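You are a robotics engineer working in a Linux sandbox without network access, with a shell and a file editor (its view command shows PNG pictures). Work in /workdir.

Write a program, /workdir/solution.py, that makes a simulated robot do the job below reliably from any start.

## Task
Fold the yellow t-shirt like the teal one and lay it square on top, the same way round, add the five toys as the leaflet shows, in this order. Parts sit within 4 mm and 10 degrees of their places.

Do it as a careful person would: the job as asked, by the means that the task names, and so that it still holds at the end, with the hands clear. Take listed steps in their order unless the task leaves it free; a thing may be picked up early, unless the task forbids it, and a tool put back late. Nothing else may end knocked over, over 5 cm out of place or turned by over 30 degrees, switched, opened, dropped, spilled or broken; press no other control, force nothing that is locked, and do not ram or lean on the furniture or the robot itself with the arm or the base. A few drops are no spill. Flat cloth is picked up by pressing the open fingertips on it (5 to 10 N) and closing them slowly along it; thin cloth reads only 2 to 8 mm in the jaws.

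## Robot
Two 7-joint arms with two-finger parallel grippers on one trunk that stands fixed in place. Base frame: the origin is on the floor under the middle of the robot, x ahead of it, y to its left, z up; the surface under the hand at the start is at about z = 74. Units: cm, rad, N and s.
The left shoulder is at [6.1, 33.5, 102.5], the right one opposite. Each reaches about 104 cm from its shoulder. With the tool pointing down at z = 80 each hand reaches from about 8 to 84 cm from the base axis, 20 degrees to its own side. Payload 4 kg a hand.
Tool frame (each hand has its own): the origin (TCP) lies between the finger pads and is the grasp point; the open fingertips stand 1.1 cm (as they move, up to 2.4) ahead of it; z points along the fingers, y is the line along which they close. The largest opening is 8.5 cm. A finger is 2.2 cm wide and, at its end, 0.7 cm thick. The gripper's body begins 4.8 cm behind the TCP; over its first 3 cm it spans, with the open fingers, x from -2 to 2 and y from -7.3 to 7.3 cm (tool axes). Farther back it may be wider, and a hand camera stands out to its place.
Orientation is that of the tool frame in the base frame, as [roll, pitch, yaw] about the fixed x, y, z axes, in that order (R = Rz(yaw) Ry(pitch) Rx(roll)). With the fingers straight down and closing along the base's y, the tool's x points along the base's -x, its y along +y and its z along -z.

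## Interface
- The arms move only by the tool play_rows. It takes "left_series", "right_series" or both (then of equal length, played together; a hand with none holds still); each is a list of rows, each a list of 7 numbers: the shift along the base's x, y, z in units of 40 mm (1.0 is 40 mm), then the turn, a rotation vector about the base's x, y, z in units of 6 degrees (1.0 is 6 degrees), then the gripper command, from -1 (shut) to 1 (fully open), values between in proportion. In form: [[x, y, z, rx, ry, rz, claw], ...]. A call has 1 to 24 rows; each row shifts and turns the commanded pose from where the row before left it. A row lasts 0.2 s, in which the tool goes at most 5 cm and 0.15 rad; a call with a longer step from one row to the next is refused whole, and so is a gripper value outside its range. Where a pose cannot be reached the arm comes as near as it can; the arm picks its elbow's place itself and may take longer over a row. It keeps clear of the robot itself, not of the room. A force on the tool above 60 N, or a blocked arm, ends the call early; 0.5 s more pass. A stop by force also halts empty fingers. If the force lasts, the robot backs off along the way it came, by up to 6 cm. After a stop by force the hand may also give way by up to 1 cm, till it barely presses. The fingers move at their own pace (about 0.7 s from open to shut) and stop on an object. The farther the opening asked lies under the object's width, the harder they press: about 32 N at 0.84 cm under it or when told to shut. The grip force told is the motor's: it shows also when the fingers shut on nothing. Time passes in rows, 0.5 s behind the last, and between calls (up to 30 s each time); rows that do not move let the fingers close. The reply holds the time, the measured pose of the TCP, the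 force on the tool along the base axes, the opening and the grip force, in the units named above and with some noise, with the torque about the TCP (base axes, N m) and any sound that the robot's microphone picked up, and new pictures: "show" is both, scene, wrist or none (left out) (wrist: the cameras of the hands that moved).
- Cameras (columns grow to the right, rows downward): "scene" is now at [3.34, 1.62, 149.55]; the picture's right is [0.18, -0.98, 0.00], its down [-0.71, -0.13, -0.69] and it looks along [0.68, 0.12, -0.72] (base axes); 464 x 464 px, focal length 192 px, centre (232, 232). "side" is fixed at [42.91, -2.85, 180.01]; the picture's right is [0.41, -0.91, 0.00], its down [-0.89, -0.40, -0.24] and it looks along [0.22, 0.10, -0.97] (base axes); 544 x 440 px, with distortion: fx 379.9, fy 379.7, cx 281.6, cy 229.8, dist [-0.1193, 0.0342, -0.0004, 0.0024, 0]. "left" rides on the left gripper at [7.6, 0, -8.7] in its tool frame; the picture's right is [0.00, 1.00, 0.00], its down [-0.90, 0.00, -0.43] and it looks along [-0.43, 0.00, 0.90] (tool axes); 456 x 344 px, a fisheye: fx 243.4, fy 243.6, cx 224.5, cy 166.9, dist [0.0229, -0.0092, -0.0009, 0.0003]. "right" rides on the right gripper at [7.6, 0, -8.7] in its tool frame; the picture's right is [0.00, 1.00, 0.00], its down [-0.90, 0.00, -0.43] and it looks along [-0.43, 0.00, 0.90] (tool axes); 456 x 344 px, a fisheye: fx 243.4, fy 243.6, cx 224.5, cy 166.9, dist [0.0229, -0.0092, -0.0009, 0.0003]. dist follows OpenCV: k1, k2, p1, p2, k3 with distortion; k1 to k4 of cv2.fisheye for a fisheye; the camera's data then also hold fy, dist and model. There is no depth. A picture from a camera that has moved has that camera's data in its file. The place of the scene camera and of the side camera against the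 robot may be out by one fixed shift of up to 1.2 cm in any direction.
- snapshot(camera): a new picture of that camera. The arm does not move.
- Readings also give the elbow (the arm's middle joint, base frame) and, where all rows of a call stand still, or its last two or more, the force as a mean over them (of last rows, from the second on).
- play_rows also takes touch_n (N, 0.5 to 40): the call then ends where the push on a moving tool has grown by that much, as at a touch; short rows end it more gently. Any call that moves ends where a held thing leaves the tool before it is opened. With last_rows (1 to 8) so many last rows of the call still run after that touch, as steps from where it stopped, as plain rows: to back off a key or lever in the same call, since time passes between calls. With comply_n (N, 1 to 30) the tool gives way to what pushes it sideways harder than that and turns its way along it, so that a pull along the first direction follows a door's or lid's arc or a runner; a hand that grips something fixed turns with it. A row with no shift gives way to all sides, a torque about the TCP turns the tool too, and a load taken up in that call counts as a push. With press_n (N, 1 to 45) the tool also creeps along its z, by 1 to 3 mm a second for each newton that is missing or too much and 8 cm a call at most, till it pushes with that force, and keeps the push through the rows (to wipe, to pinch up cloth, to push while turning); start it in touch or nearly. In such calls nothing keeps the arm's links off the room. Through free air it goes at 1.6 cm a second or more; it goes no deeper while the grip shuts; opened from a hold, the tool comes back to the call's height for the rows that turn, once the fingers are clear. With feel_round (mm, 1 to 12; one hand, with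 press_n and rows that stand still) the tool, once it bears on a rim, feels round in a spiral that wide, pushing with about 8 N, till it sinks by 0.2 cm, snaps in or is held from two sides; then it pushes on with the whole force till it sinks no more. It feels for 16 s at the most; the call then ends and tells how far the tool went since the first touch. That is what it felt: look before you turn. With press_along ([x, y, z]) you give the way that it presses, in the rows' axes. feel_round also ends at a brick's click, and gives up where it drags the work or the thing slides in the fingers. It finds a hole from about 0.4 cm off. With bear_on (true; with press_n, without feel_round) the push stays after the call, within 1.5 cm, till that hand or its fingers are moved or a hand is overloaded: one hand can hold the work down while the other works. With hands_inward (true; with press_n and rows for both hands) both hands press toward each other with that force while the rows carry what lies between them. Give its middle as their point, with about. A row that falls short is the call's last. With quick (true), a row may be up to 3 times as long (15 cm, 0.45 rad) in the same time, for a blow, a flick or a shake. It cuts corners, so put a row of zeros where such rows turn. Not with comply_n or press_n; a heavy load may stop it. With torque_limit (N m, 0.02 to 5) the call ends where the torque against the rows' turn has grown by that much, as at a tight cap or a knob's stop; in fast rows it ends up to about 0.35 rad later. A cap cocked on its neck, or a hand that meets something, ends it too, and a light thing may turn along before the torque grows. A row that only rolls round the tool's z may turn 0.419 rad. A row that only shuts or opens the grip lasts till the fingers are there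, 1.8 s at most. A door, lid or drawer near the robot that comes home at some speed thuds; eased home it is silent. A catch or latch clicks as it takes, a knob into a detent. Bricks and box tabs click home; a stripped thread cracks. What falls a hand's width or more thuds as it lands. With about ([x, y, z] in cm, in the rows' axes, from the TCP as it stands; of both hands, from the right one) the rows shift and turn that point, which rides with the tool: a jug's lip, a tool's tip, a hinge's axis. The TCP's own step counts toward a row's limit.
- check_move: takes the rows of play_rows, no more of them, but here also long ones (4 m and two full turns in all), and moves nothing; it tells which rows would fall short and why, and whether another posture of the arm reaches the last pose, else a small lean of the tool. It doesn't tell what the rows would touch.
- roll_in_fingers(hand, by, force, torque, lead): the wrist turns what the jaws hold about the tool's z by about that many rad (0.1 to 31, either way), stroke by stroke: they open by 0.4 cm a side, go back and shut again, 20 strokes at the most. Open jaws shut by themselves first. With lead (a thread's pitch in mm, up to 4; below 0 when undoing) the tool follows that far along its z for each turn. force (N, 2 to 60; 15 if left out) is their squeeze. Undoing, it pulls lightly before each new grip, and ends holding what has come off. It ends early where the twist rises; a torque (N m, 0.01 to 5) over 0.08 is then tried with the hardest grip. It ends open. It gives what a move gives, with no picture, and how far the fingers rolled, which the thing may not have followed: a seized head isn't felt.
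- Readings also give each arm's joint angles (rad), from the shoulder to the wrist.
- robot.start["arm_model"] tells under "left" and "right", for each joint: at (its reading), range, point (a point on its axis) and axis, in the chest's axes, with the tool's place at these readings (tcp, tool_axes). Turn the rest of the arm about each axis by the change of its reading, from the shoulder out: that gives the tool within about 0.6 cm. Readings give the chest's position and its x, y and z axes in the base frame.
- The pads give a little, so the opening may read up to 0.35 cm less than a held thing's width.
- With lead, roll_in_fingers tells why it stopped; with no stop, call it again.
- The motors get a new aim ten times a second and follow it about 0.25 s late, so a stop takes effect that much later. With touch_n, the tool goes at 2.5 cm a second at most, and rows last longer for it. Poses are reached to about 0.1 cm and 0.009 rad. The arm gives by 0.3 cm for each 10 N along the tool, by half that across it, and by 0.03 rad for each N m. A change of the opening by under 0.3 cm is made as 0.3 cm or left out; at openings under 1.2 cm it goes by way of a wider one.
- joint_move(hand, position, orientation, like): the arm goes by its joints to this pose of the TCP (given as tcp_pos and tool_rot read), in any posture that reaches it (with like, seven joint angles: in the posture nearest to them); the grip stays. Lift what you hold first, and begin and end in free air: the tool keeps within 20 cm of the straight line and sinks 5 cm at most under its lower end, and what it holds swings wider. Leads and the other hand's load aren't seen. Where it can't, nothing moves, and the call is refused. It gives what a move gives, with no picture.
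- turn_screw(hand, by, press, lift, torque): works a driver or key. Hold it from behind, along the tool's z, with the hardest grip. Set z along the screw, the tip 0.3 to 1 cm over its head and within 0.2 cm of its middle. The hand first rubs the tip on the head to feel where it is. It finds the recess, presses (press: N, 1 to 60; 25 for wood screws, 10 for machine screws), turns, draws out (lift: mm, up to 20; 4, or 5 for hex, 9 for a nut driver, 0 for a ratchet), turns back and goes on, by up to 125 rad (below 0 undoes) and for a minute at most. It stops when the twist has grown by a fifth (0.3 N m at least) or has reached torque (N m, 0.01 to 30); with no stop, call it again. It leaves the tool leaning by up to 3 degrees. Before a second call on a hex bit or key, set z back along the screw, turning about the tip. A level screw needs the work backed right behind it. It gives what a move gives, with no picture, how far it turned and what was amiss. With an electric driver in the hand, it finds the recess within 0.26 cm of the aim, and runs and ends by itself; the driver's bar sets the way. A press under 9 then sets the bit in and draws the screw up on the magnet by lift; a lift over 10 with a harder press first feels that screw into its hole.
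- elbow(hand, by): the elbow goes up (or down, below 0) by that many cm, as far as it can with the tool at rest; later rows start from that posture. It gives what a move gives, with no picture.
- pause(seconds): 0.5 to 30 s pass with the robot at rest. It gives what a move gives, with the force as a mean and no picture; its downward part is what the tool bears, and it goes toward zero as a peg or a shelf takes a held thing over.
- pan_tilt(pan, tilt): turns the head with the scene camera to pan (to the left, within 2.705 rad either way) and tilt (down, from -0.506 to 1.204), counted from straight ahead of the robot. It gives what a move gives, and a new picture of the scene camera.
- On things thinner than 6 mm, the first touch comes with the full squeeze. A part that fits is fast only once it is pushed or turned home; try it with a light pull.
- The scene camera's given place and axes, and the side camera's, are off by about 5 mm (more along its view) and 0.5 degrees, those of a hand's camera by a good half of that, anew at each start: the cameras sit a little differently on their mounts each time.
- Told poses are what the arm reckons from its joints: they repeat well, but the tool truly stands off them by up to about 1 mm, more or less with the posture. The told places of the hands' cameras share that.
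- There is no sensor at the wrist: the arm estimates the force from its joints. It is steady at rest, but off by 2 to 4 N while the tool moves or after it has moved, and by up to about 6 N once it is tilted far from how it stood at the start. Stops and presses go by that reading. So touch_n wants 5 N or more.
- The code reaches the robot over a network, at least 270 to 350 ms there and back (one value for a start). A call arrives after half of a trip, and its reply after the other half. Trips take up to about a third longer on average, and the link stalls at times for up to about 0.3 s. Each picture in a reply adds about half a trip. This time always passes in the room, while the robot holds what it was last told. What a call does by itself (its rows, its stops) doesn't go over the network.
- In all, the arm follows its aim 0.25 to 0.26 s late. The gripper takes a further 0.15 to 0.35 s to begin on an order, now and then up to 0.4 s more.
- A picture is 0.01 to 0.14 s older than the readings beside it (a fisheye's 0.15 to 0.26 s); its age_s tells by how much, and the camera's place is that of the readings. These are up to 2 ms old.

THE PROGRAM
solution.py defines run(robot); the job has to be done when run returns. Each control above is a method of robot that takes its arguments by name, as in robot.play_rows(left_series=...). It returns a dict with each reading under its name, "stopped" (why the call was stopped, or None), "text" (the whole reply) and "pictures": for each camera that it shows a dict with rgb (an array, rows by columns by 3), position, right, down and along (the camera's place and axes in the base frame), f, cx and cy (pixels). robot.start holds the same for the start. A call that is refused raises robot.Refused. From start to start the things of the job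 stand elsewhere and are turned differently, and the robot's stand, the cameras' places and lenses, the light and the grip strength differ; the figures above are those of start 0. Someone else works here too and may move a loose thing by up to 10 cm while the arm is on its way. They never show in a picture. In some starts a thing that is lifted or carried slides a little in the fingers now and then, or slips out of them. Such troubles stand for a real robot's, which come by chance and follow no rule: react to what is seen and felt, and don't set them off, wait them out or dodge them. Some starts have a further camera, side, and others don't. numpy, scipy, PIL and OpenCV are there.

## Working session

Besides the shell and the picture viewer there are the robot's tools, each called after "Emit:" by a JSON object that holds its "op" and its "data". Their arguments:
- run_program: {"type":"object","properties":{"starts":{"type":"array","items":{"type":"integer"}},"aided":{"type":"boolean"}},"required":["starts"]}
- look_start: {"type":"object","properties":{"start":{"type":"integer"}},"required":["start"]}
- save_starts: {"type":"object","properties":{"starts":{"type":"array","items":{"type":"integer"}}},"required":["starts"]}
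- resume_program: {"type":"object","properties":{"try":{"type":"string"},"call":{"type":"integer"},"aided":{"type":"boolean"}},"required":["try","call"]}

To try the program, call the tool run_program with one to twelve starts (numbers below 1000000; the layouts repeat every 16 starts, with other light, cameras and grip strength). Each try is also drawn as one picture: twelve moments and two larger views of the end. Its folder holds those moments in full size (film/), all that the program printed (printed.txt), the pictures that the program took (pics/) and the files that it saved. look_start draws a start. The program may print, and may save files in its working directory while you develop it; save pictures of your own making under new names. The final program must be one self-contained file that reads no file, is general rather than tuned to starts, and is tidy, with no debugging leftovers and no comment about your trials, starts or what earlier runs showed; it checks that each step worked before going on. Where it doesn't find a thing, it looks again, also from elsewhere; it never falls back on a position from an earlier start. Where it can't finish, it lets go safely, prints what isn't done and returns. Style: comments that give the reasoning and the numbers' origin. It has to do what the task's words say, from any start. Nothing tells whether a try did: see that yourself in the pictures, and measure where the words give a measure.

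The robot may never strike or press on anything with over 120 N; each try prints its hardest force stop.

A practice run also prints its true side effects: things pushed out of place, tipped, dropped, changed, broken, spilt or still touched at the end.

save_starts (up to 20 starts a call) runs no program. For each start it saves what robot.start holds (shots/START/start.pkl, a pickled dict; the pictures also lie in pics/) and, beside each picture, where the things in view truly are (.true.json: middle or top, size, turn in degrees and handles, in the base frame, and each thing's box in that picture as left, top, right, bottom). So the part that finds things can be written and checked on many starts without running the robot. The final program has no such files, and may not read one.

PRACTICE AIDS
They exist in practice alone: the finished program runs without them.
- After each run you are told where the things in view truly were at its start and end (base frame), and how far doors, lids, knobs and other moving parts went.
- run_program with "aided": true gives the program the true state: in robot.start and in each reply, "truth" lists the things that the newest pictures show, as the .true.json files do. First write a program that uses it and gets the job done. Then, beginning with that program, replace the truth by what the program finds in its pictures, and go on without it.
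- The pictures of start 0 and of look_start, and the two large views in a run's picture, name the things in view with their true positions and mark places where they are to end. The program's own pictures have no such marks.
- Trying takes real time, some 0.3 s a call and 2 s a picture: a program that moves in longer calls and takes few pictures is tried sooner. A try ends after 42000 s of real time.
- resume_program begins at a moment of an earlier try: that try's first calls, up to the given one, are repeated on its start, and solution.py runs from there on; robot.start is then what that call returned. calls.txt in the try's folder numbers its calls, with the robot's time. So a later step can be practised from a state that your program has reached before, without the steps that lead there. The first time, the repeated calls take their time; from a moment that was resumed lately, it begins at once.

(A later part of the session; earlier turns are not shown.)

View /workdir/view/side0.png

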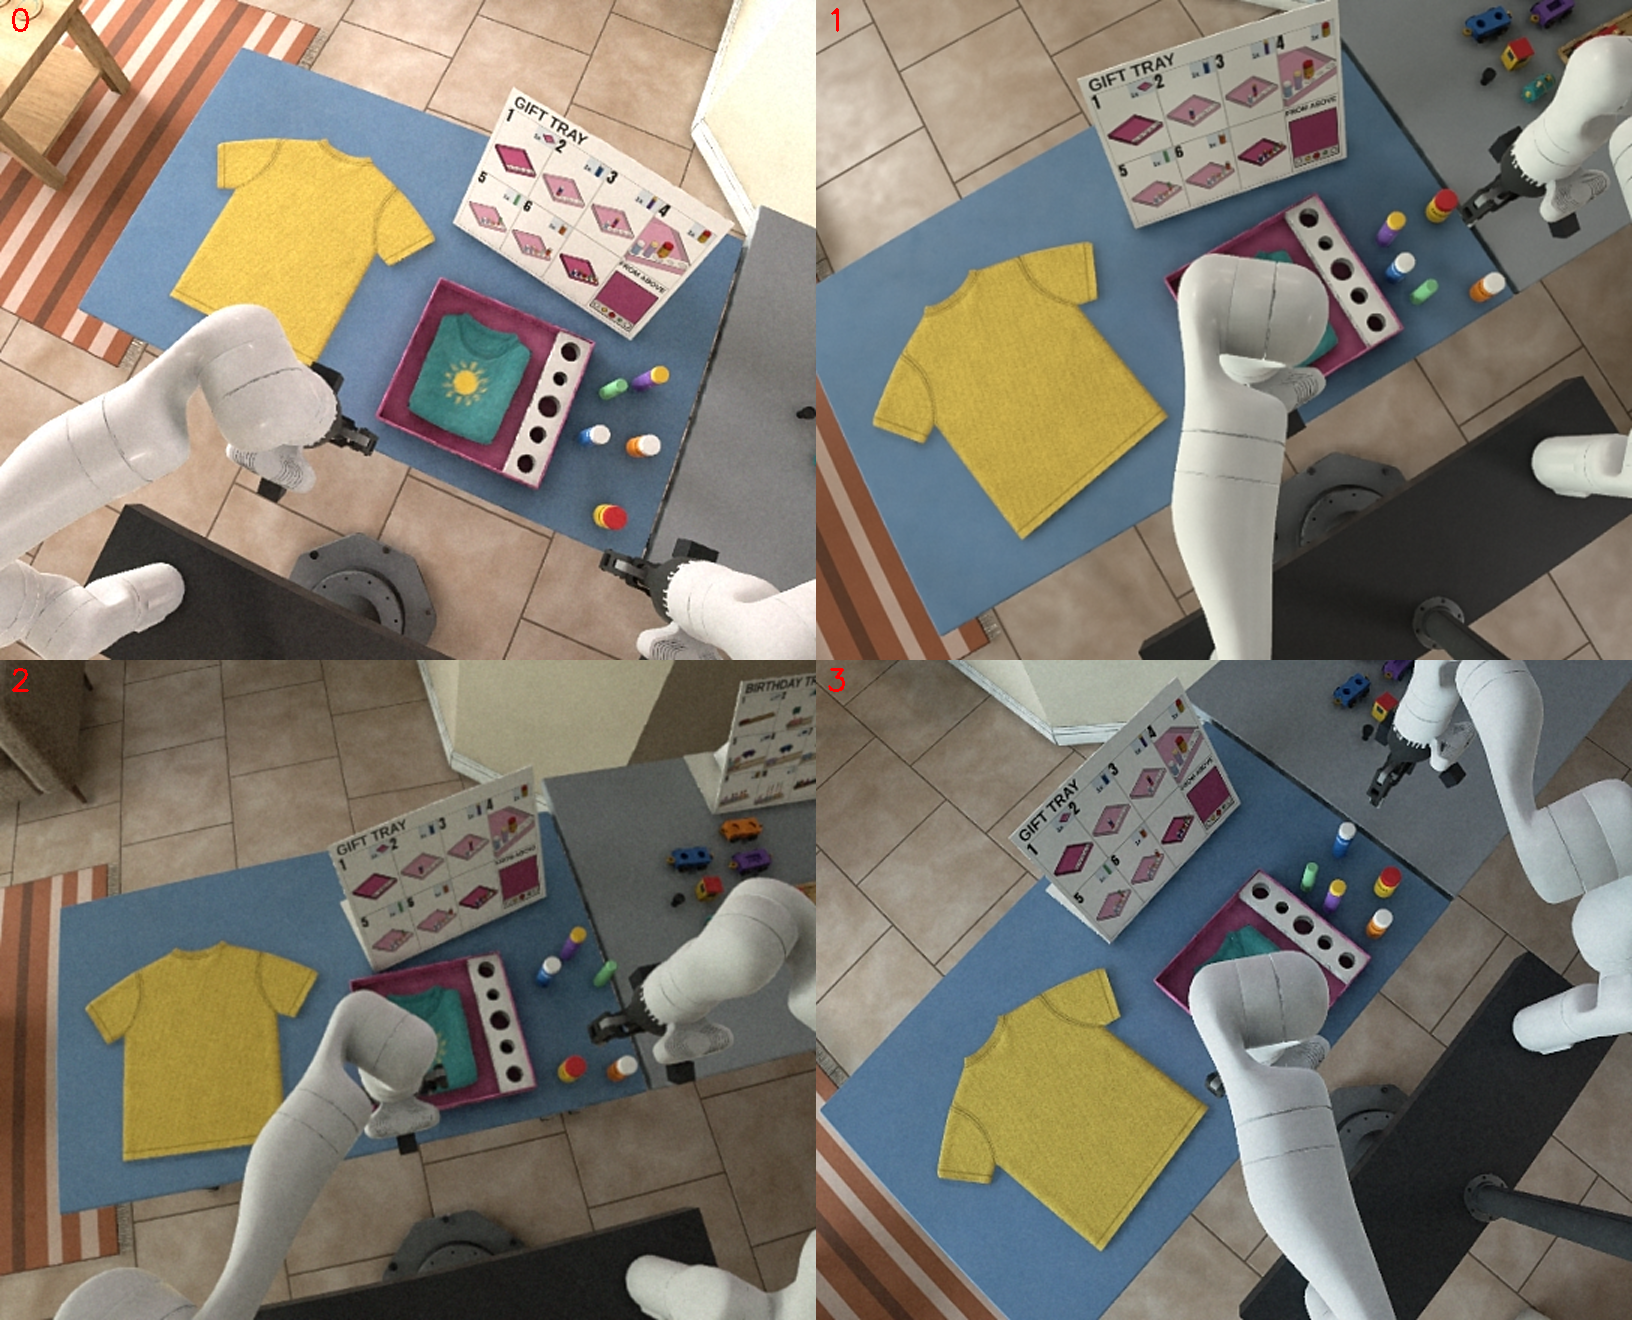

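View /workdir/view/side1.png

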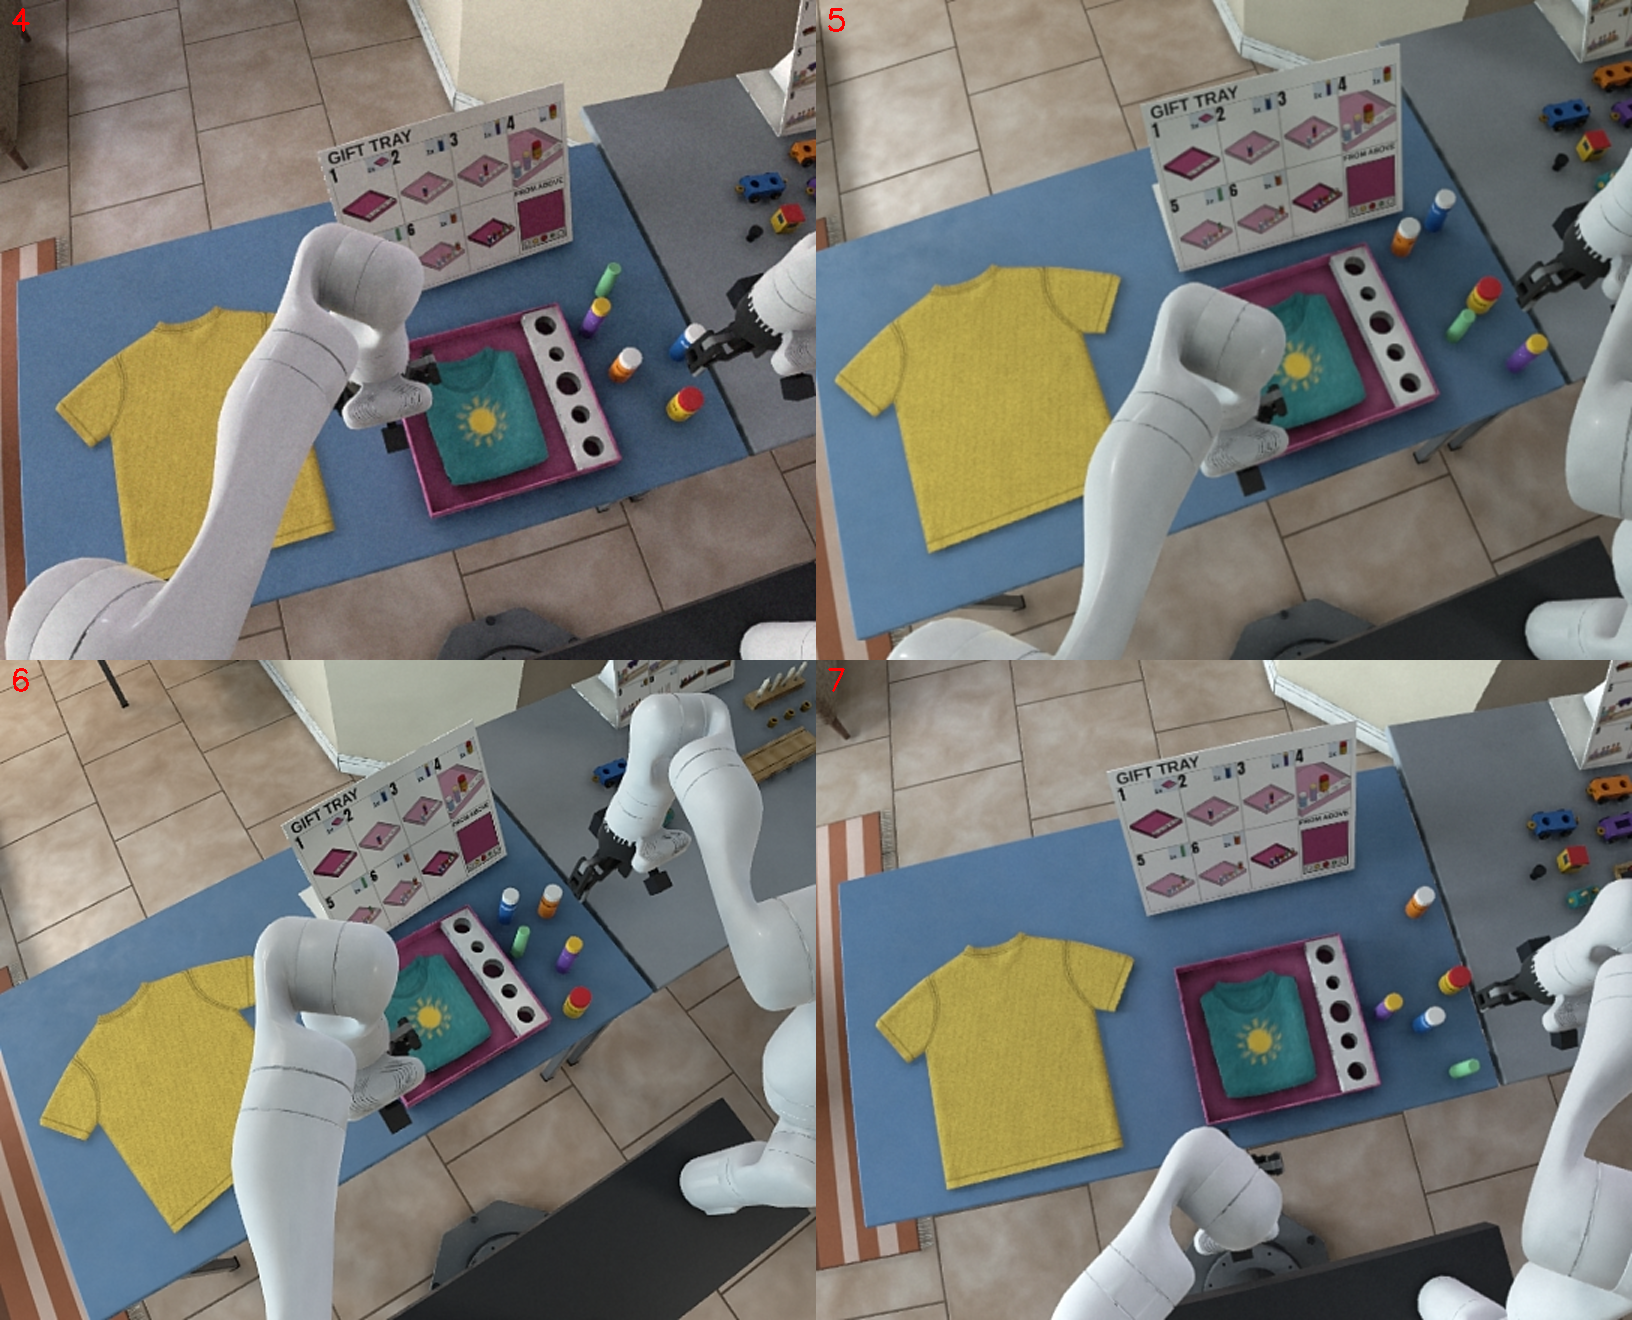

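```bash
cd /workdir; python3 -c "
import json,glob
for i in range(16):
    T={}
    for f in glob.glob(f'shots/{i}/pics/*.true.json'):
        for t in json.load(open(f))['things']: T[t['name']]=t
    print('---',i)
    for n in sorted(T):
        t=T[n]
        if 'yellow' in n: print('  ',n,t['centre'],t['own_corners'],t['neck'])
        else: print('  ',n,t['centre'][:2],t['size'],t['yaw'],t['foot_top_z'])
"
```

```text
--- 0
   bead tube [64.9, -35.9] [3.5, 3.5, 7.8] -39.0 [74.0, 81.8]
   bubble bottle [62.8, -26.8] [3.2, 3.2, 9.2] 46.0 [74.0, 83.2]
   dough tub [51.0, -34.8] [4.0, 4.0, 6.6] 103.0 [74.0, 80.6]
   folded teal t-shirt [64.9, -2.3] [18.9, 22.9, 2.1] -90.0 [74.4, 76.5]
   gift tray [65.0, -5.5] [31.6, 29.2, 3.6] -90.0 [74.0, 77.6]
   kaleidoscope [76.6, -32.7] [2.9, 2.9, 10.5] 96.0 [74.0, 84.5]
   sidewalk chalk [72.3, -27.2] [2.5, 2.5, 9.0] -17.0 [74.0, 83.0]
   yellow t-shirt [77.9, 41.2, 74.2] [[54.2, 25.4, 74.2], [55.4, 58.7, 74.2], [90.2, 66.0, 74.3], [88.5, 15.6, 74.3]] [98.1, 40.5, 74.2]
--- 1
   bead tube [39.0, -38.1] [3.5, 3.5, 7.8] -78.0 [74.0, 81.8]
   bubble bottle [49.7, -26.0] [3.2, 3.2, 9.2] -110.0 [74.0, 83.2]
   dough tub [55.9, -39.9] [4.0, 4.0, 6.6] -31.0 [74.0, 80.6]
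   folded teal t-shirt [54.9, -2.3] [18.9, 22.9, 2.1] -90.0 [74.4, 76.5]
   gift tray [55.0, -5.5] [31.6, 29.2, 3.6] -90.0 [74.0, 77.6]
   kaleidoscope [56.4, -28.3] [2.9, 2.9, 10.5] 142.0 [74.0, 84.5]
   sidewalk chalk [44.0, -27.5] [2.5, 2.5, 9.0] -125.0 [74.0, 83.0]
   yellow t-shirt [68.3, 42.2, 74.2] [[48.4, 21.8, 74.2], [42.6, 54.6, 74.2], [75.2, 69.1, 74.3], [84.0, 19.4, 74.3]] [88.3, 45.8, 74.2]
--- 2
   bead tube [45.0, -38.3] [3.5, 3.5, 7.8] -122.0 [74.0, 81.8]
   bubble bottle [67.3, -29.6] [3.2, 3.2, 9.2] 159.0 [74.0, 83.2]
   dough tub [47.2, -28.9] [4.0, 4.0, 6.6] 53.0 [74.0, 80.6]
   folded teal t-shirt [59.9, -2.3] [18.9, 22.9, 2.1] -90.0 [74.4, 76.5]
   gift tray [60.0, -5.5] [31.6, 29.2, 3.6] -90.0 [74.0, 77.6]
   kaleidoscope [72.1, -36.3] [2.9, 2.9, 10.5] 60.0 [74.0, 84.5]
   sidewalk chalk [64.6, -41.2] [2.5, 2.5, 9.0] 164.0 [74.0, 83.0]
   yellow t-shirt [70.1, 43.5, 74.2] [[45.9, 28.3, 74.2], [48.0, 61.5, 74.2], [83.1, 68.0, 74.3], [80.0, 17.6, 74.3]] [90.3, 42.2, 74.2]
--- 3
   bead tube [43.6, -27.5] [3.5, 3.5, 7.8] -107.0 [74.0, 81.8]
   bubble bottle [60.3, -37.1] [3.2, 3.2, 9.2] 83.0 [74.0, 83.2]
   dough tub [47.9, -36.4] [4.0, 4.0, 6.6] -126.0 [74.0, 80.6]
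   engine boiler [67.0, -71.8] [6.2, 3.2, 5.4] -84.0 [74.0, 79.3]
   engine cab [75.0, -72.5] [4.0, 4.0, 4.7] -98.0 [74.0, 78.7]
   folded teal t-shirt [54.9, -2.3] [18.9, 22.9, 2.1] -90.0 [74.4, 76.5]
   gift tray [55.0, -5.5] [31.6, 29.2, 3.6] -90.0 [74.0, 77.6]
   kaleidoscope [53.8, -25.4] [2.9, 2.9, 10.5] -126.0 [74.0, 84.5]
   sidewalk chalk [60.3, -25.9] [2.5, 2.5, 9.0] -13.0 [74.0, 83.0]
   smoke stack [74.0, -64.5] [2.5, 2.5, 3.1] -90.0 [74.0, 77.1]
   yellow t-shirt [67.3, 39.9, 74.2] [[45.5, 21.4, 74.2], [42.9, 54.6, 74.2], [76.8, 65.9, 74.3], [80.7, 15.6, 74.3]] [87.5, 41.5, 74.2]
--- 4
   bead tube [55.1, -27.9] [3.5, 3.5, 7.8] 155.0 [74.0, 81.8]
   bubble bottle [55.7, -39.6] [3.2, 3.2, 9.2] -25.0 [74.0, 83.2]
   dough tub [46.0, -35.2] [4.0, 4.0, 6.6] 38.0 [74.0, 80.6]
   folded teal t-shirt [54.9, -2.3] [18.9, 22.9, 2.1] -90.0 [74.4, 76.5]
   gift tray [55.0, -5.5] [31.6, 29.2, 3.6] -90.0 [74.0, 77.6]
   kaleidoscope [64.1, -25.6] [2.9, 2.9, 10.5] 54.0 [74.0, 84.5]
   sidewalk chalk [70.8, -31.2] [2.5, 2.5, 9.0] 23.0 [74.0, 83.0]
   yellow t-shirt [65.6, 42.5, 74.2] [[42.8, 25.4, 74.2], [42.1, 58.6, 74.2], [76.5, 68.0, 74.3], [77.7, 17.6, 74.3]] [85.9, 43.0, 74.2]
--- 5
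   bead tube [73.0, -38.0] [3.5, 3.5, 7.8] 54.0 [74.0, 81.8]
   bubble bottle [75.5, -45.8] [3.2, 3.2, 9.2] 70.0 [74.0, 83.2]
   dough tub [58.5, -46.2] [4.0, 4.0, 6.6] 87.0 [74.0, 80.6]
   folded teal t-shirt [59.9, -12.3] [18.9, 22.9, 2.1] -90.0 [74.4, 76.5]
   gift tray [60.0, -15.5] [31.6, 29.2, 3.6] -90.0 [74.0, 77.6]
   kaleidoscope [46.2, -46.8] [2.9, 2.9, 10.5] 7.0 [74.0, 84.5]
   sidewalk chalk [54.5, -39.2] [2.5, 2.5, 9.0] -77.0 [74.0, 83.0]
   yellow t-shirt [72.8, 36.1, 74.2] [[50.2, 18.8, 74.2], [49.1, 52.0, 74.2], [83.5, 61.7, 74.3], [85.1, 11.3, 74.3]] [93.1, 36.8, 74.2]
--- 6
   bead tube [66.4, -40.9] [3.5, 3.5, 7.8] -54.0 [74.0, 81.8]
   bubble bottle [69.4, -32.5] [3.2, 3.2, 9.2] -29.0 [74.0, 83.2]
   dough tub [45.6, -32.4] [4.0, 4.0, 6.6] -59.0 [74.0, 80.6]
   folded teal t-shirt [59.9, -7.3] [18.9, 22.9, 2.1] -90.0 [74.4, 76.5]
   gift tray [60.0, -10.5] [31.6, 29.2, 3.6] -90.0 [74.0, 77.6]
   gift tray leaflet [89.8, -19.9] [42.0, 19.3, 26.5] -84.0 [74.0, 100.5]
   kaleidoscope [54.0, -36.0] [2.9, 2.9, 10.5] 122.0 [74.0, 84.5]
   sidewalk chalk [61.5, -30.1] [2.5, 2.5, 9.0] -133.0 [74.0, 83.0]
   yellow t-shirt [72.9, 40.0, 74.2] [[53.6, 19.0, 74.2], [46.9, 51.6, 74.2], [79.0, 67.0, 74.3], [89.2, 17.5, 74.3]] [92.7, 44.0, 74.2]
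--- 7
   bead tube [77.0, -47.9] [3.5, 3.5, 7.8] -77.0 [74.0, 81.8]
   bubble bottle [54.6, -42.5] [3.2, 3.2, 9.2] 127.0 [74.0, 83.2]
   dough tub [60.9, -50.2] [4.0, 4.0, 6.6] -94.0 [74.0, 80.6]
   folded teal t-shirt [59.9, -12.3] [18.9, 22.9, 2.1] -90.0 [74.4, 76.5]
   gift tray [60.0, -15.5] [31.6, 29.2, 3.6] -90.0 [74.0, 77.6]
   kaleidoscope [58.4, -35.6] [2.9, 2.9, 10.5] 28.0 [74.0, 84.5]
   sidewalk chalk [44.7, -46.5] [2.5, 2.5, 9.0] -154.0 [74.0, 83.0]
   smoke stack [79.0, -74.5] [2.5, 2.5, 3.1] -90.0 [74.0, 77.1]
   yellow t-shirt [67.6, 33.2, 74.2] [[45.0, 15.9, 74.2], [44.0, 49.2, 74.2], [78.3, 58.8, 74.3], [79.8, 8.4, 74.3]] [87.9, 33.9, 74.2]
--- 8
   bead tube [46.2, -48.8] [3.5, 3.5, 7.8] 55.0 [74.0, 81.8]
   bubble bottle [53.3, -46.8] [3.2, 3.2, 9.2] 110.0 [74.0, 83.2]
   dough tub [65.3, -48.2] [4.0, 4.0, 6.6] 132.0 [74.0, 80.6]
   engine boiler [72.0, -81.8] [6.2, 3.2, 5.4] -84.0 [74.0, 79.3]
   folded teal t-shirt [59.9, -12.3] [18.9, 22.9, 2.1] -90.0 [74.4, 76.5]
   gift tray [60.0, -15.5] [31.6, 29.2, 3.6] -90.0 [74.0, 77.6]
   kaleidoscope [63.5, -40.4] [2.9, 2.9, 10.5] -35.0 [74.0, 84.5]
   sidewalk chalk [65.1, -34.8] [2.5, 2.5, 9.0] 180.0 [74.0, 83.0]
   smoke stack [79.0, -74.5] [2.5, 2.5, 3.1] -90.0 [74.0, 77.1]
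   yellow t-shirt [66.7, 29.1, 74.2] [[42.9, 13.4, 74.2], [44.3, 46.7, 74.2], [79.2, 53.8, 74.3], [77.1, 3.4, 74.3]] [87.0, 28.3, 74.2]
--- 9
   bead tube [79.3, -43.6] [3.5, 3.5, 7.8] -14.0 [74.0, 81.8]
   bubble bottle [50.0, -30.4] [3.2, 3.2, 9.2] 4.0 [74.0, 83.2]
   dough tub [64.9, -41.5] [4.0, 4.0, 6.6] -106.0 [74.0, 80.6]
   folded teal t-shirt [59.9, -7.3] [18.9, 22.9, 2.1] -90.0 [74.4, 76.5]
   gift tray [60.0, -10.5] [31.6, 29.2, 3.6] -90.0 [74.0, 77.6]
   kaleidoscope [59.1, -33.3] [2.9, 2.9, 10.5] 80.0 [74.0, 84.5]
   sidewalk chalk [72.1, -37.7] [2.5, 2.5, 9.0] -121.0 [74.0, 83.0]
   yellow t-shirt [73.8, 36.0, 74.2] [[50.2, 20.0, 74.2], [51.1, 53.3, 74.2], [86.0, 60.9, 74.3], [84.5, 10.5, 74.3]] [94.1, 35.4, 74.2]
--- 10
   bead tube [55.1, -31.6] [3.5, 3.5, 7.8] -43.0 [74.0, 81.8]
   bubble bottle [43.9, -43.9] [3.2, 3.2, 9.2] 7.0 [74.0, 83.2]
   dough tub [69.2, -39.3] [4.0, 4.0, 6.6] -31.0 [74.0, 80.6]
   engine boiler [67.0, -76.8] [6.2, 3.2, 5.4] -84.0 [74.0, 79.3]
   engine cab [75.0, -77.5] [4.0, 4.0, 4.7] -98.0 [74.0, 78.7]
   folded teal t-shirt [54.9, -7.3] [18.9, 22.9, 2.1] -90.0 [74.4, 76.5]
   gift tray [55.0, -10.5] [31.6, 29.2, 3.6] -90.0 [74.0, 77.6]
   kaleidoscope [59.9, -39.1] [2.9, 2.9, 10.5] -76.0 [74.0, 84.5]
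   sidewalk chalk [49.1, -33.2] [2.5, 2.5, 9.0] -129.0 [74.0, 83.0]
   smoke stack [74.0, -69.5] [2.5, 2.5, 3.1] -90.0 [74.0, 77.1]
   yellow t-shirt [65.6, 34.9, 74.2] [[44.0, 16.2, 74.2], [41.1, 49.4, 74.2], [74.8, 61.0, 74.3], [79.2, 10.7, 74.3]] [85.8, 36.6, 74.2]
--- 11
   bead tube [67.7, -55.6] [3.5, 3.5, 7.8] 83.0 [74.0, 81.8]
   bubble bottle [51.1, -45.7] [3.2, 3.2, 9.2] -57.0 [74.0, 83.2]
   dough tub [60.4, -43.6] [4.0, 4.0, 6.6] -53.0 [74.0, 80.6]
   folded teal t-shirt [64.9, -17.3] [18.9, 22.9, 2.1] -90.0 [74.4, 76.5]
   gift tray [65.0, -20.5] [31.6, 29.2, 3.6] -90.0 [74.0, 77.6]
   kaleidoscope [71.0, -46.6] [2.9, 2.9, 10.5] 56.0 [74.0, 84.5]
   sidewalk chalk [50.8, -52.1] [2.5, 2.5, 9.0] -1.0 [74.0, 83.0]
   yellow t-shirt [75.4, 28.4, 74.2] [[51.4, 13.0, 74.2], [53.1, 46.2, 74.2], [88.2, 53.0, 74.3], [85.6, 2.6, 74.3]] [95.7, 27.3, 74.2]
--- 12
   bead tube [53.4, -26.1] [3.5, 3.5, 7.8] -117.0 [74.0, 81.8]
   bubble bottle [36.9, -30.4] [3.2, 3.2, 9.2] 52.0 [74.0, 83.2]
   dough tub [63.3, -26.4] [4.0, 4.0, 6.6] -156.0 [74.0, 80.6]
   folded teal t-shirt [49.9, -2.3] [18.9, 22.9, 2.1] -90.0 [74.4, 76.5]
   gift tray [50.0, -5.5] [31.6, 29.2, 3.6] -90.0 [74.0, 77.6]
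   kaleidoscope [43.7, -30.7] [2.9, 2.9, 10.5] -13.0 [74.0, 84.5]
   sidewalk chalk [59.1, -33.3] [2.5, 2.5, 9.0] 97.0 [74.0, 83.0]
   yellow t-shirt [56.4, 43.8, 74.2] [[32.2, 28.7, 74.2], [34.4, 61.9, 74.2], [69.5, 68.2, 74.3], [66.2, 17.9, 74.3]] [76.6, 42.4, 74.2]
--- 13
   bead tube [59.8, -30.8] [3.5, 3.5, 7.8] 9.0 [74.0, 81.8]
   bubble bottle [72.1, -35.1] [3.2, 3.2, 9.2] -16.0 [74.0, 83.2]
   dough tub [38.7, -28.2] [4.0, 4.0, 6.6] -15.0 [74.0, 80.6]
   folded teal t-shirt [49.9, 2.7] [18.9, 22.9, 2.1] -90.0 [74.4, 76.5]
   gift tray [50.0, -0.5] [31.6, 29.2, 3.6] -90.0 [74.0, 77.6]
   gift tray leaflet [82.0, -7.7] [42.0, 19.3, 26.5] -108.0 [74.0, 100.5]
   kaleidoscope [52.8, -26.3] [2.9, 2.9, 10.5] -175.0 [74.0, 84.5]
   sidewalk chalk [35.4, -34.0] [2.5, 2.5, 9.0] 68.0 [74.0, 83.0]
   yellow t-shirt [59.9, 46.6, 74.2] [[37.0, 29.6, 74.2], [36.5, 62.9, 74.2], [71.0, 72.0, 74.3], [71.7, 21.6, 74.3]] [80.2, 46.9, 74.2]
--- 14
   bead tube [50.1, -44.8] [3.5, 3.5, 7.8] 120.0 [74.0, 81.8]
   bubble bottle [58.5, -50.2] [3.2, 3.2, 9.2] -57.0 [74.0, 83.2]
   dough tub [41.4, -36.5] [4.0, 4.0, 6.6] 140.0 [74.0, 80.6]
   engine boiler [62.0, -81.8] [6.2, 3.2, 5.4] -84.0 [74.0, 79.3]
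   engine cab [70.0, -82.5] [4.0, 4.0, 4.7] -98.0 [74.0, 78.7]
   folded teal t-shirt [49.9, -12.3] [18.9, 22.9, 2.1] -90.0 [74.4, 76.5]
   gift tray [50.0, -15.5] [31.6, 29.2, 3.6] -90.0 [74.0, 77.6]
   gift tray leaflet [82.6, -24.2] [42.0, 19.3, 26.5] -99.0 [74.0, 100.5]
   kaleidoscope [61.1, -36.0] [2.9, 2.9, 10.5] -2.0 [74.0, 84.5]
   sidewalk chalk [34.9, -37.6] [2.5, 2.5, 9.0] 15.0 [74.0, 83.0]
   smoke stack [69.0, -74.5] [2.5, 2.5, 3.1] -90.0 [74.0, 77.1]
   yellow t-shirt [58.8, 33.3, 74.2] [[38.1, 13.7, 74.2], [33.6, 46.6, 74.2], [66.7, 59.9, 74.3], [73.6, 9.9, 74.3]] [78.9, 36.1, 74.2]
--- 15
   bead tube [57.5, -47.8] [3.5, 3.5, 7.8] -150.0 [74.0, 81.8]
   bubble bottle [48.7, -44.6] [3.2, 3.2, 9.2] 177.0 [74.0, 83.2]
   dough tub [41.5, -48.0] [4.0, 4.0, 6.6] 76.0 [74.0, 80.6]
   folded teal t-shirt [54.9, -17.3] [18.9, 22.9, 2.1] -90.0 [74.4, 76.5]
   gift tray [55.0, -20.5] [31.6, 29.2, 3.6] -90.0 [74.0, 77.6]
   kaleidoscope [68.2, -49.3] [2.9, 2.9, 10.5] 10.0 [74.0, 84.5]
   sidewalk chalk [71.7, -43.6] [2.5, 2.5, 9.0] 67.0 [74.0, 83.0]
   yellow t-shirt [64.4, 29.7, 74.2] [[43.2, 10.6, 74.2], [39.6, 43.7, 74.2], [73.1, 56.0, 74.3], [78.5, 5.9, 74.3]] [84.6, 31.9, 74.2]
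```

```bash
cd /workdir; cat > dev/base.py <<'EOF'
import numpy as np, cv2, pickle, time
from scipy.spatial.transform import Rotation as Rot
DOWN = np.diag([-1.0, 1.0, -1.0])
def rz(a): return Rot.from_euler('z', a, degrees=True).as_matrix()
def ry(a): return Rot.from_euler('y', a, degrees=True).as_matrix()
def rx(a): return Rot.from_euler('x', a, degrees=True).as_matrix()
def tool(yaw=0, lean=0, toward=None):
    """fingers down, turned by yaw, leaning by lean deg so that the tips point along heading toward"""
    if toward is None: toward = yaw
    return rz(toward) @ ry(-lean) @ rz(yaw - toward) @ DOWN
class B:
    def __init__(s, robot):
        s.r = robot; s.last = robot.start; s.n = 0
        s.grip = {h: float(np.clip(robot.start[h + '_opening'] / 4.26 - 1, -1, 1)) for h in ('left', 'right')}
        for h in s.grip:
            if robot.start[h + '_grip_force'] > 5: s.grip[h] = -1.0
    def pos(s, h): return np.array(s.last[h + '_tcp_pos'], float)
    def rot(s, h): return Rot.from_euler('xyz', s.last[h + '_tool_rot']).as_matrix()
    def info(s, h, tag=''):
        L = s.last
        print(tag, 't', L['t'], h, L[h + '_tcp_pos'], L[h + '_tool_rot'], 'F', L[h + '_ft_force'], 'open', L[h + '_opening'], L[h + '_grip_force'], 'q', L[h+'_joint angles'], 'stop', L['stopped'])
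    def rows(s, h, way, step=4.0, turn=0.14):
        p, R, g = s.pos(h), s.rot(h), s.grip[h]; out = []
        for w in way:
            p1 = p if w[0] is None else np.array(w[0], float)
            R1 = R if len(w) < 2 or w[1] is None else w[1]
            g1 = g if len(w) < 3 or w[2] is None else w[2]
            v = Rot.from_matrix(R1 @ R.T).as_rotvec()
            n = max(1, int(np.ceil(max(np.linalg.norm(p1 - p) / step, np.linalg.norm(v) / turn))))
            if len(w) > 3: n = max(n, w[3])
            for i in range(n):
                out.append([*((p1 - p) / n / 4), *(np.degrees(v) / n / 6), g + (g1 - g) * (i + 1) / n])
            p, R, g = p1, R1, g1
        return out
    def play(s, series, show='none', **k):
        n = max(len(v) for v in series.values())
        for h, v in series.items():
            v += [[0] * 6 + [v[-1][6]]] * (n - len(v))
        for i in range(0, n, 24):
            a = {h + '_series': [[float(x) for x in r] for r in v[i:i + 24]] for h, v in series.items()}
            s.last = s.r.play_rows(**a, show=show if i + 24 >= n else 'none', **k)
            for h in series: s.grip[h] = a[h + '_series'][-1][6]
            if s.last['stopped']:
                break
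        return s.last
    def go(s, h, way, step=4.0, turn=0.14, **k):
        return s.play({h: s.rows(h, way, step, turn)}, **k)
    def snap(s, cam, tag=None):
        r = s.r.snapshot(camera=cam)
        s.n += 1
        p = r['pictures'][cam]
        pickle.dump({'pic': p, 'truth': r.get('truth'), 'reply': {k: v for k, v in r.items() if k != 'pictures'}}, open(f'snap_{s.n:02d}_{tag or cam}.pkl', 'wb'))
        return p
    def truth(s, name):
        for t in s.r.start.get('truth', []):
            if t['name'] == name: return t
EOF
cat > dev/e1.py <<'EOF'
def run(robot):
    b = B(robot)
    print([m for m in dir(robot) if not m.startswith('_')])
    print(robot.start['truth'])
    # leaflet
    for y in (-28, -15, -3):
        b.go('right', [([70, y, 103], tool(0, 34))] if y==-28 else [([74, y, 97], tool(0, 34))]) if y==-28 else None
        if y == -28: b.go('left', [([50, 40, 109], tool(0, 0))])
        b.go('right', [([76, y, 96], tool(0, 34))]); b.info('right'); b.snap('right')
    b.go('right', [([78, -28, 90], tool(0, 34))]); b.info('right'); b.snap('right')
    b.go('right', [([60, -3, 98], tool(0, 0))]); b.info('right'); b.snap('right')
    b.go('right', [([64, -3, 90], tool(0, -20))]); b.info('right'); b.snap('right')
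    b.go('right', [([56, -3, 84], tool(0, 30))]); b.info('right'); b.snap('right')
    b.go('right', [([60, -22, 92], tool(0, 0))]); b.info('right'); b.snap('right')
    b.go('left', [([70, 41, 105], tool(0, 0))]); b.info('left'); b.snap('left')
    print(b.last['text'])
EOF
cat dev/base.py dev/e1.py > solution.py
```

```text
(no output)
```

Emit:
{"op": "run_program", "data": {"starts": [0], "aided": true}}

```text
start 0: the program ran to its end; ended at 33 s after 20 calls; force stops 0; side effects: none; picture: runs/002_start0/film.png
truly, at the start (base frame, cm): yellow t-shirt middle [77.9, 41.2, 74.2], its own corners (two of the hem, then the upper outer ends) [[54.2, 25.4, 74.2], [55.4, 58.7, 74.2], [90.2, 66.0, 74.3], [88.5, 15.6, 74.3]], the middle of its top edge [98.1, 40.5, 74.2], 100% lying open; bubble bottle middle [62.8, -26.8, 78.6], turned 46.0 degrees; kaleidoscope middle [76.6, -32.7, 79.2], turned 96.0 degrees; dough tub middle [51.0, -34.8, 77.3], turned 103.0 degrees; sidewalk chalk middle [72.3, -27.2, 78.5], turned -17.0 degrees; bead tube middle [64.9, -35.9, 77.9], turned -39.0 degrees; folded teal t-shirt middle [64.9, -2.3, 75.4], turned -90.0 degrees; gift tray middle [65.0, -5.5, 75.8], turned -90.0 degrees
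truly, at the end (base frame, cm): yellow t-shirt middle [77.9, 41.2, 74.2], its own corners (two of the hem, then the upper outer ends) [[54.2, 25.4, 74.2], [55.4, 58.7, 74.2], [90.2, 66.0, 74.3], [88.5, 15.6, 74.3]], the middle of its top edge [98.1, 40.5, 74.2], 100% lying open; bubble bottle middle [62.8, -26.8, 78.6], turned 46.0 degrees; kaleidoscope middle [76.6, -32.7, 79.2], turned 96.0 degrees; dough tub middle [51.0, -34.8, 77.3], turned 103.0 degrees; sidewalk chalk middle [72.3, -27.2, 78.5], turned -17.0 degrees; bead tube middle [64.9, -35.9, 77.9], turned -39.0 degrees; gift tray middle [65.0, -5.5, 75.8], turned -90.0 degrees; folded teal t-shirt middle [64.9, -2.3, 75.4], turned -90.0 degrees; gift tray leaflet middle [97.6, -9.5, 87.3], turned -102.0 degrees
5, 7.8], 'yaw': -39.0, 'tilt': 0, 'foot_top_z': [74.0, 81.8]}, {'name': 'folded teal t-shirt', 'centre': [64.9, -2.3, 75.4], 'size': [18.9, 22.9, 2.1], 'yaw': -90.0, 'tilt': 0, 'foot_top_z': [74.4, 76.5]}, {'name': 'gift tray', 'centre': [65.0, -5.5, 75.8], 'size': [31.6, 29.2, 3.6], 'yaw': -90.0, 'tilt': 0, 'foot_top_z': [74.0, 77.6]}]
 t 7.1 right [76.04, -28.07, 96.01] [-3.138, 0.595, -3.141] F [1.5, -0.7, 0.4] open 8.52 0.1 q [-0.456, 0.944, -1.169, 1.388, 1.342, 0.956, 2.218] stop None
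 t 9.4 right [75.98, -15.04, 96.03] [-3.138, 0.595, -3.141] F [1.1, -1.3, 1.4] open 8.52 0.0 q [-0.159, 0.956, -1.096, 1.276, 1.365, 1.047, 2.058] stop None
 t 11.8 right [75.91, -2.9, 95.95] [3.14, 0.592, -3.14] F [1.2, -0.4, 1.2] open 8.52 0.0 q [0.131, 1.028, -1.042, 1.04, 1.37, 1.155, 2.021] stop None
 t 14.7 right [78.01, -27.99, 89.96] [3.136, 0.593, -3.14] F [1.8, -0.1, 0.6] open 8.52 0.0 q [-0.421, 1.033, -1.084, 1.382, 1.421, 0.862, 2.169] stop None
 t 17.8 right [60.03, -3.11, 98.1] [-3.135, 0.0, 3.14] F [0.4, -1.6, 0.0] open 8.52 0.0 q [0.173, 1.023, -1.168, 0.812, 0.916, 1.693, 2.231] stop None
 t 20.4 right [62.65, -2.95, 92.74] [3.14, -0.232, -3.14] F [0.4, -0.1, -1.2] open 8.52 0.1 q [0.408, 1.285, -1.079, 0.098, 0.932, 2.011, 2.604] stop None
 t 23.9 right [55.99, -3.07, 83.95] [3.14, 0.524, 3.136] F [2.1, -0.6, 0.0] open 8.52 0.1 q [0.213, 0.848, -0.81, 1.78, 1.471, 0.897, 1.3] stop None
 t 26.9 right [60.01, -21.94, 91.98] [3.136, -0.002, -3.137] F [0.7, 0.7, 0.0] open 8.52 0.1 q [-0.316, 0.972, -1.183, 1.278, 0.876, 1.431, 2.356] stop None
 t 32.7 left [69.98, 40.92, 104.94] [-3.136, 0.002, -3.14] F [1.1, 0.3, 2.2] open 8.52 0.1 q [-0.251, 1.124, -1.705, 0.305, 1.55, 2.033, 3.051] stop None
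t: 32.7
left_tcp_pos: [69.98, 40.92, 104.94]
left_tool_rot: [-3.136, 0.002, -3.14]
left_ft_force: [1.1, 0.3, 2.2]
left_moment: [-0.2, 0.03, -0.04]
left_opening: 8.52
left_grip_force: 0.1
left_joint angles: [-0.251, 1.124, -1.705, 0.305, 1.55, 2.033, 3.051]
left_elbow: [42.22, 43.6, 121.21]
right_tcp_pos: [60.02, -21.92, 92.0]
right_tool_rot: [3.138, 0.0, -3.138]
right_ft_force: [1.3, 0.3, -0.5]
right_moment: [0.09, 0.31, -0.01]
right_opening: 8.52
right_grip_force: 0.1
right_joint angles: [-0.314, 0.97, -1.182, 1.278, 0.876, 1.431, 2.354]
right_elbow: [38.39, -44.5, 126.68]
left joints allow a turn about the tool's z of: [0.0, -6.109]
chest position: [-0.01, -0.0, 102.49]
chest axes: [[1.0, 0.0, 0.0], [0.0, 1.0, 0.0], [0.0, 0.0, 1.0]]
head pan, tilt: [0.18, 0.812]
```

```bash
cd /workdir; ls runs/002_start0 runs/002_start0/*/; head -c 600 runs/002_start0/printed.txt; cat runs/002_start0/calls.txt | cut -c1-200 | head -8
cat > dev/mont.py <<'EOF'
import sys,cv2,numpy as np
# usage: mont.py out cols scale rot180 files...
out,cols,sc,rot=sys.argv[1],int(sys.argv[2]),float(sys.argv[3]),int(sys.argv[4])
ims=[]
for f in sys.argv[5:]:
    if f.endswith('.pkl'):
        import pickle; im=pickle.load(open(f,'rb'))['pic']['rgb'][:,:,::-1].copy()
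    else: im=cv2.imread(f)
    if rot: im=im[::-1,::-1].copy()
    im=cv2.resize(im,None,fx=sc,fy=sc,interpolation=cv2.INTER_CUBIC if sc>=1 else cv2.INTER_AREA)
    cv2.putText(im,f.split('/')[-1][:-4],(5,16),0,0.5,(0,0,255),1)
    ims.append(im)
H=max(i.shape[0] for i in ims);W=max(i.shape[1] for i in ims)
rows=(len(ims)+cols-1)//cols
o=np.zeros((rows*H,cols*W,3),np.uint8)
for k,i in enumerate(ims): o[k//cols*H:k//cols*H+i.shape[0],k%cols*W:k%cols*W+i.shape[1]]=i
cv2.imwrite(out,o)
EOF
python3 dev/mont.py view/a.png 2 1.7 1 runs/002_start0/snap_0[1-4]*.pkl; python3 dev/mont.py view/b.png 2 1.5 1 runs/002_start0/snap_0[5789]*.pkl
```

```text
runs/002_start0:
calls.txt
film
film.png
pics
printed.txt
snap_01_right.pkl
snap_02_right.pkl
snap_03_right.pkl
snap_04_right.pkl
snap_05_right.pkl
snap_06_right.pkl
snap_07_right.pkl
snap_08_right.pkl
snap_09_left.pkl
solution.py

runs/002_start0/film/:
00_0s.png
01_6s.png
02_6s.png
03_12s.png
04_12s.png
05_18s.png
06_18s.png
07_24s.png
08_24s.png
09_33s.png
10_33s.png
11_33s.png

runs/002_start0/pics/:
000_left.json
000_left.png
000_right.json
000_right.png
000_scene.json
000_scene.png
000_side.json
000_side.png
005_right.json
005_right.png
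007_right.json
007_right.png
010_right.json
010_right.png
012_right.json
012_right.png
015_right.json
015_right.png
017_right.json
017_right.png
020_right.json
020_right.png
022_right.json
022_right.png
025_left.json
025_left.png
['Refused', 'start']
[{'name': 'yellow t-shirt', 'centre': [77.9, 41.2, 74.2], 'corners': [[54.2, 25.4, 74.2], [88.5, 15.6, 74.3], [90.2, 66.0, 74.3], [55.4, 58.7, 74.2]], 'top_z': 74.8, 'own_corners': [[54.2, 25.4, 74.2], [55.4, 58.7, 74.2], [90.2, 66.0, 74.3], [88.5, 15.6, 74.3]], 'lies_open': 1.0, 'neck': [98.1, 40.5, 74.2]}, {'name': 'bubble bottle', 'centre': [62.8, -26.8, 78.6], 'size': [3.2, 3.2, 9.2], 'yaw': 46.0, 'tilt': 0, 'foot_top_z': [74.0, 83.2]}, {'name': 'kaleidoscope', 'centre': [76.6, -32.7, 79.2], 'size': [2.9, 2.9, 10.5], 'yaw': 96.0, 'tilt': 0, 'foot_top_z': [74.0, 84.5]},1 2.4 s play_rows
2 5.6 s play_rows
3 7.1 s play_rows
4 7.5 s snapshot
5 9.4 s play_rows
6 9.8 s snapshot
7 11.8 s play_rows
8 12.2 s snapshot
```

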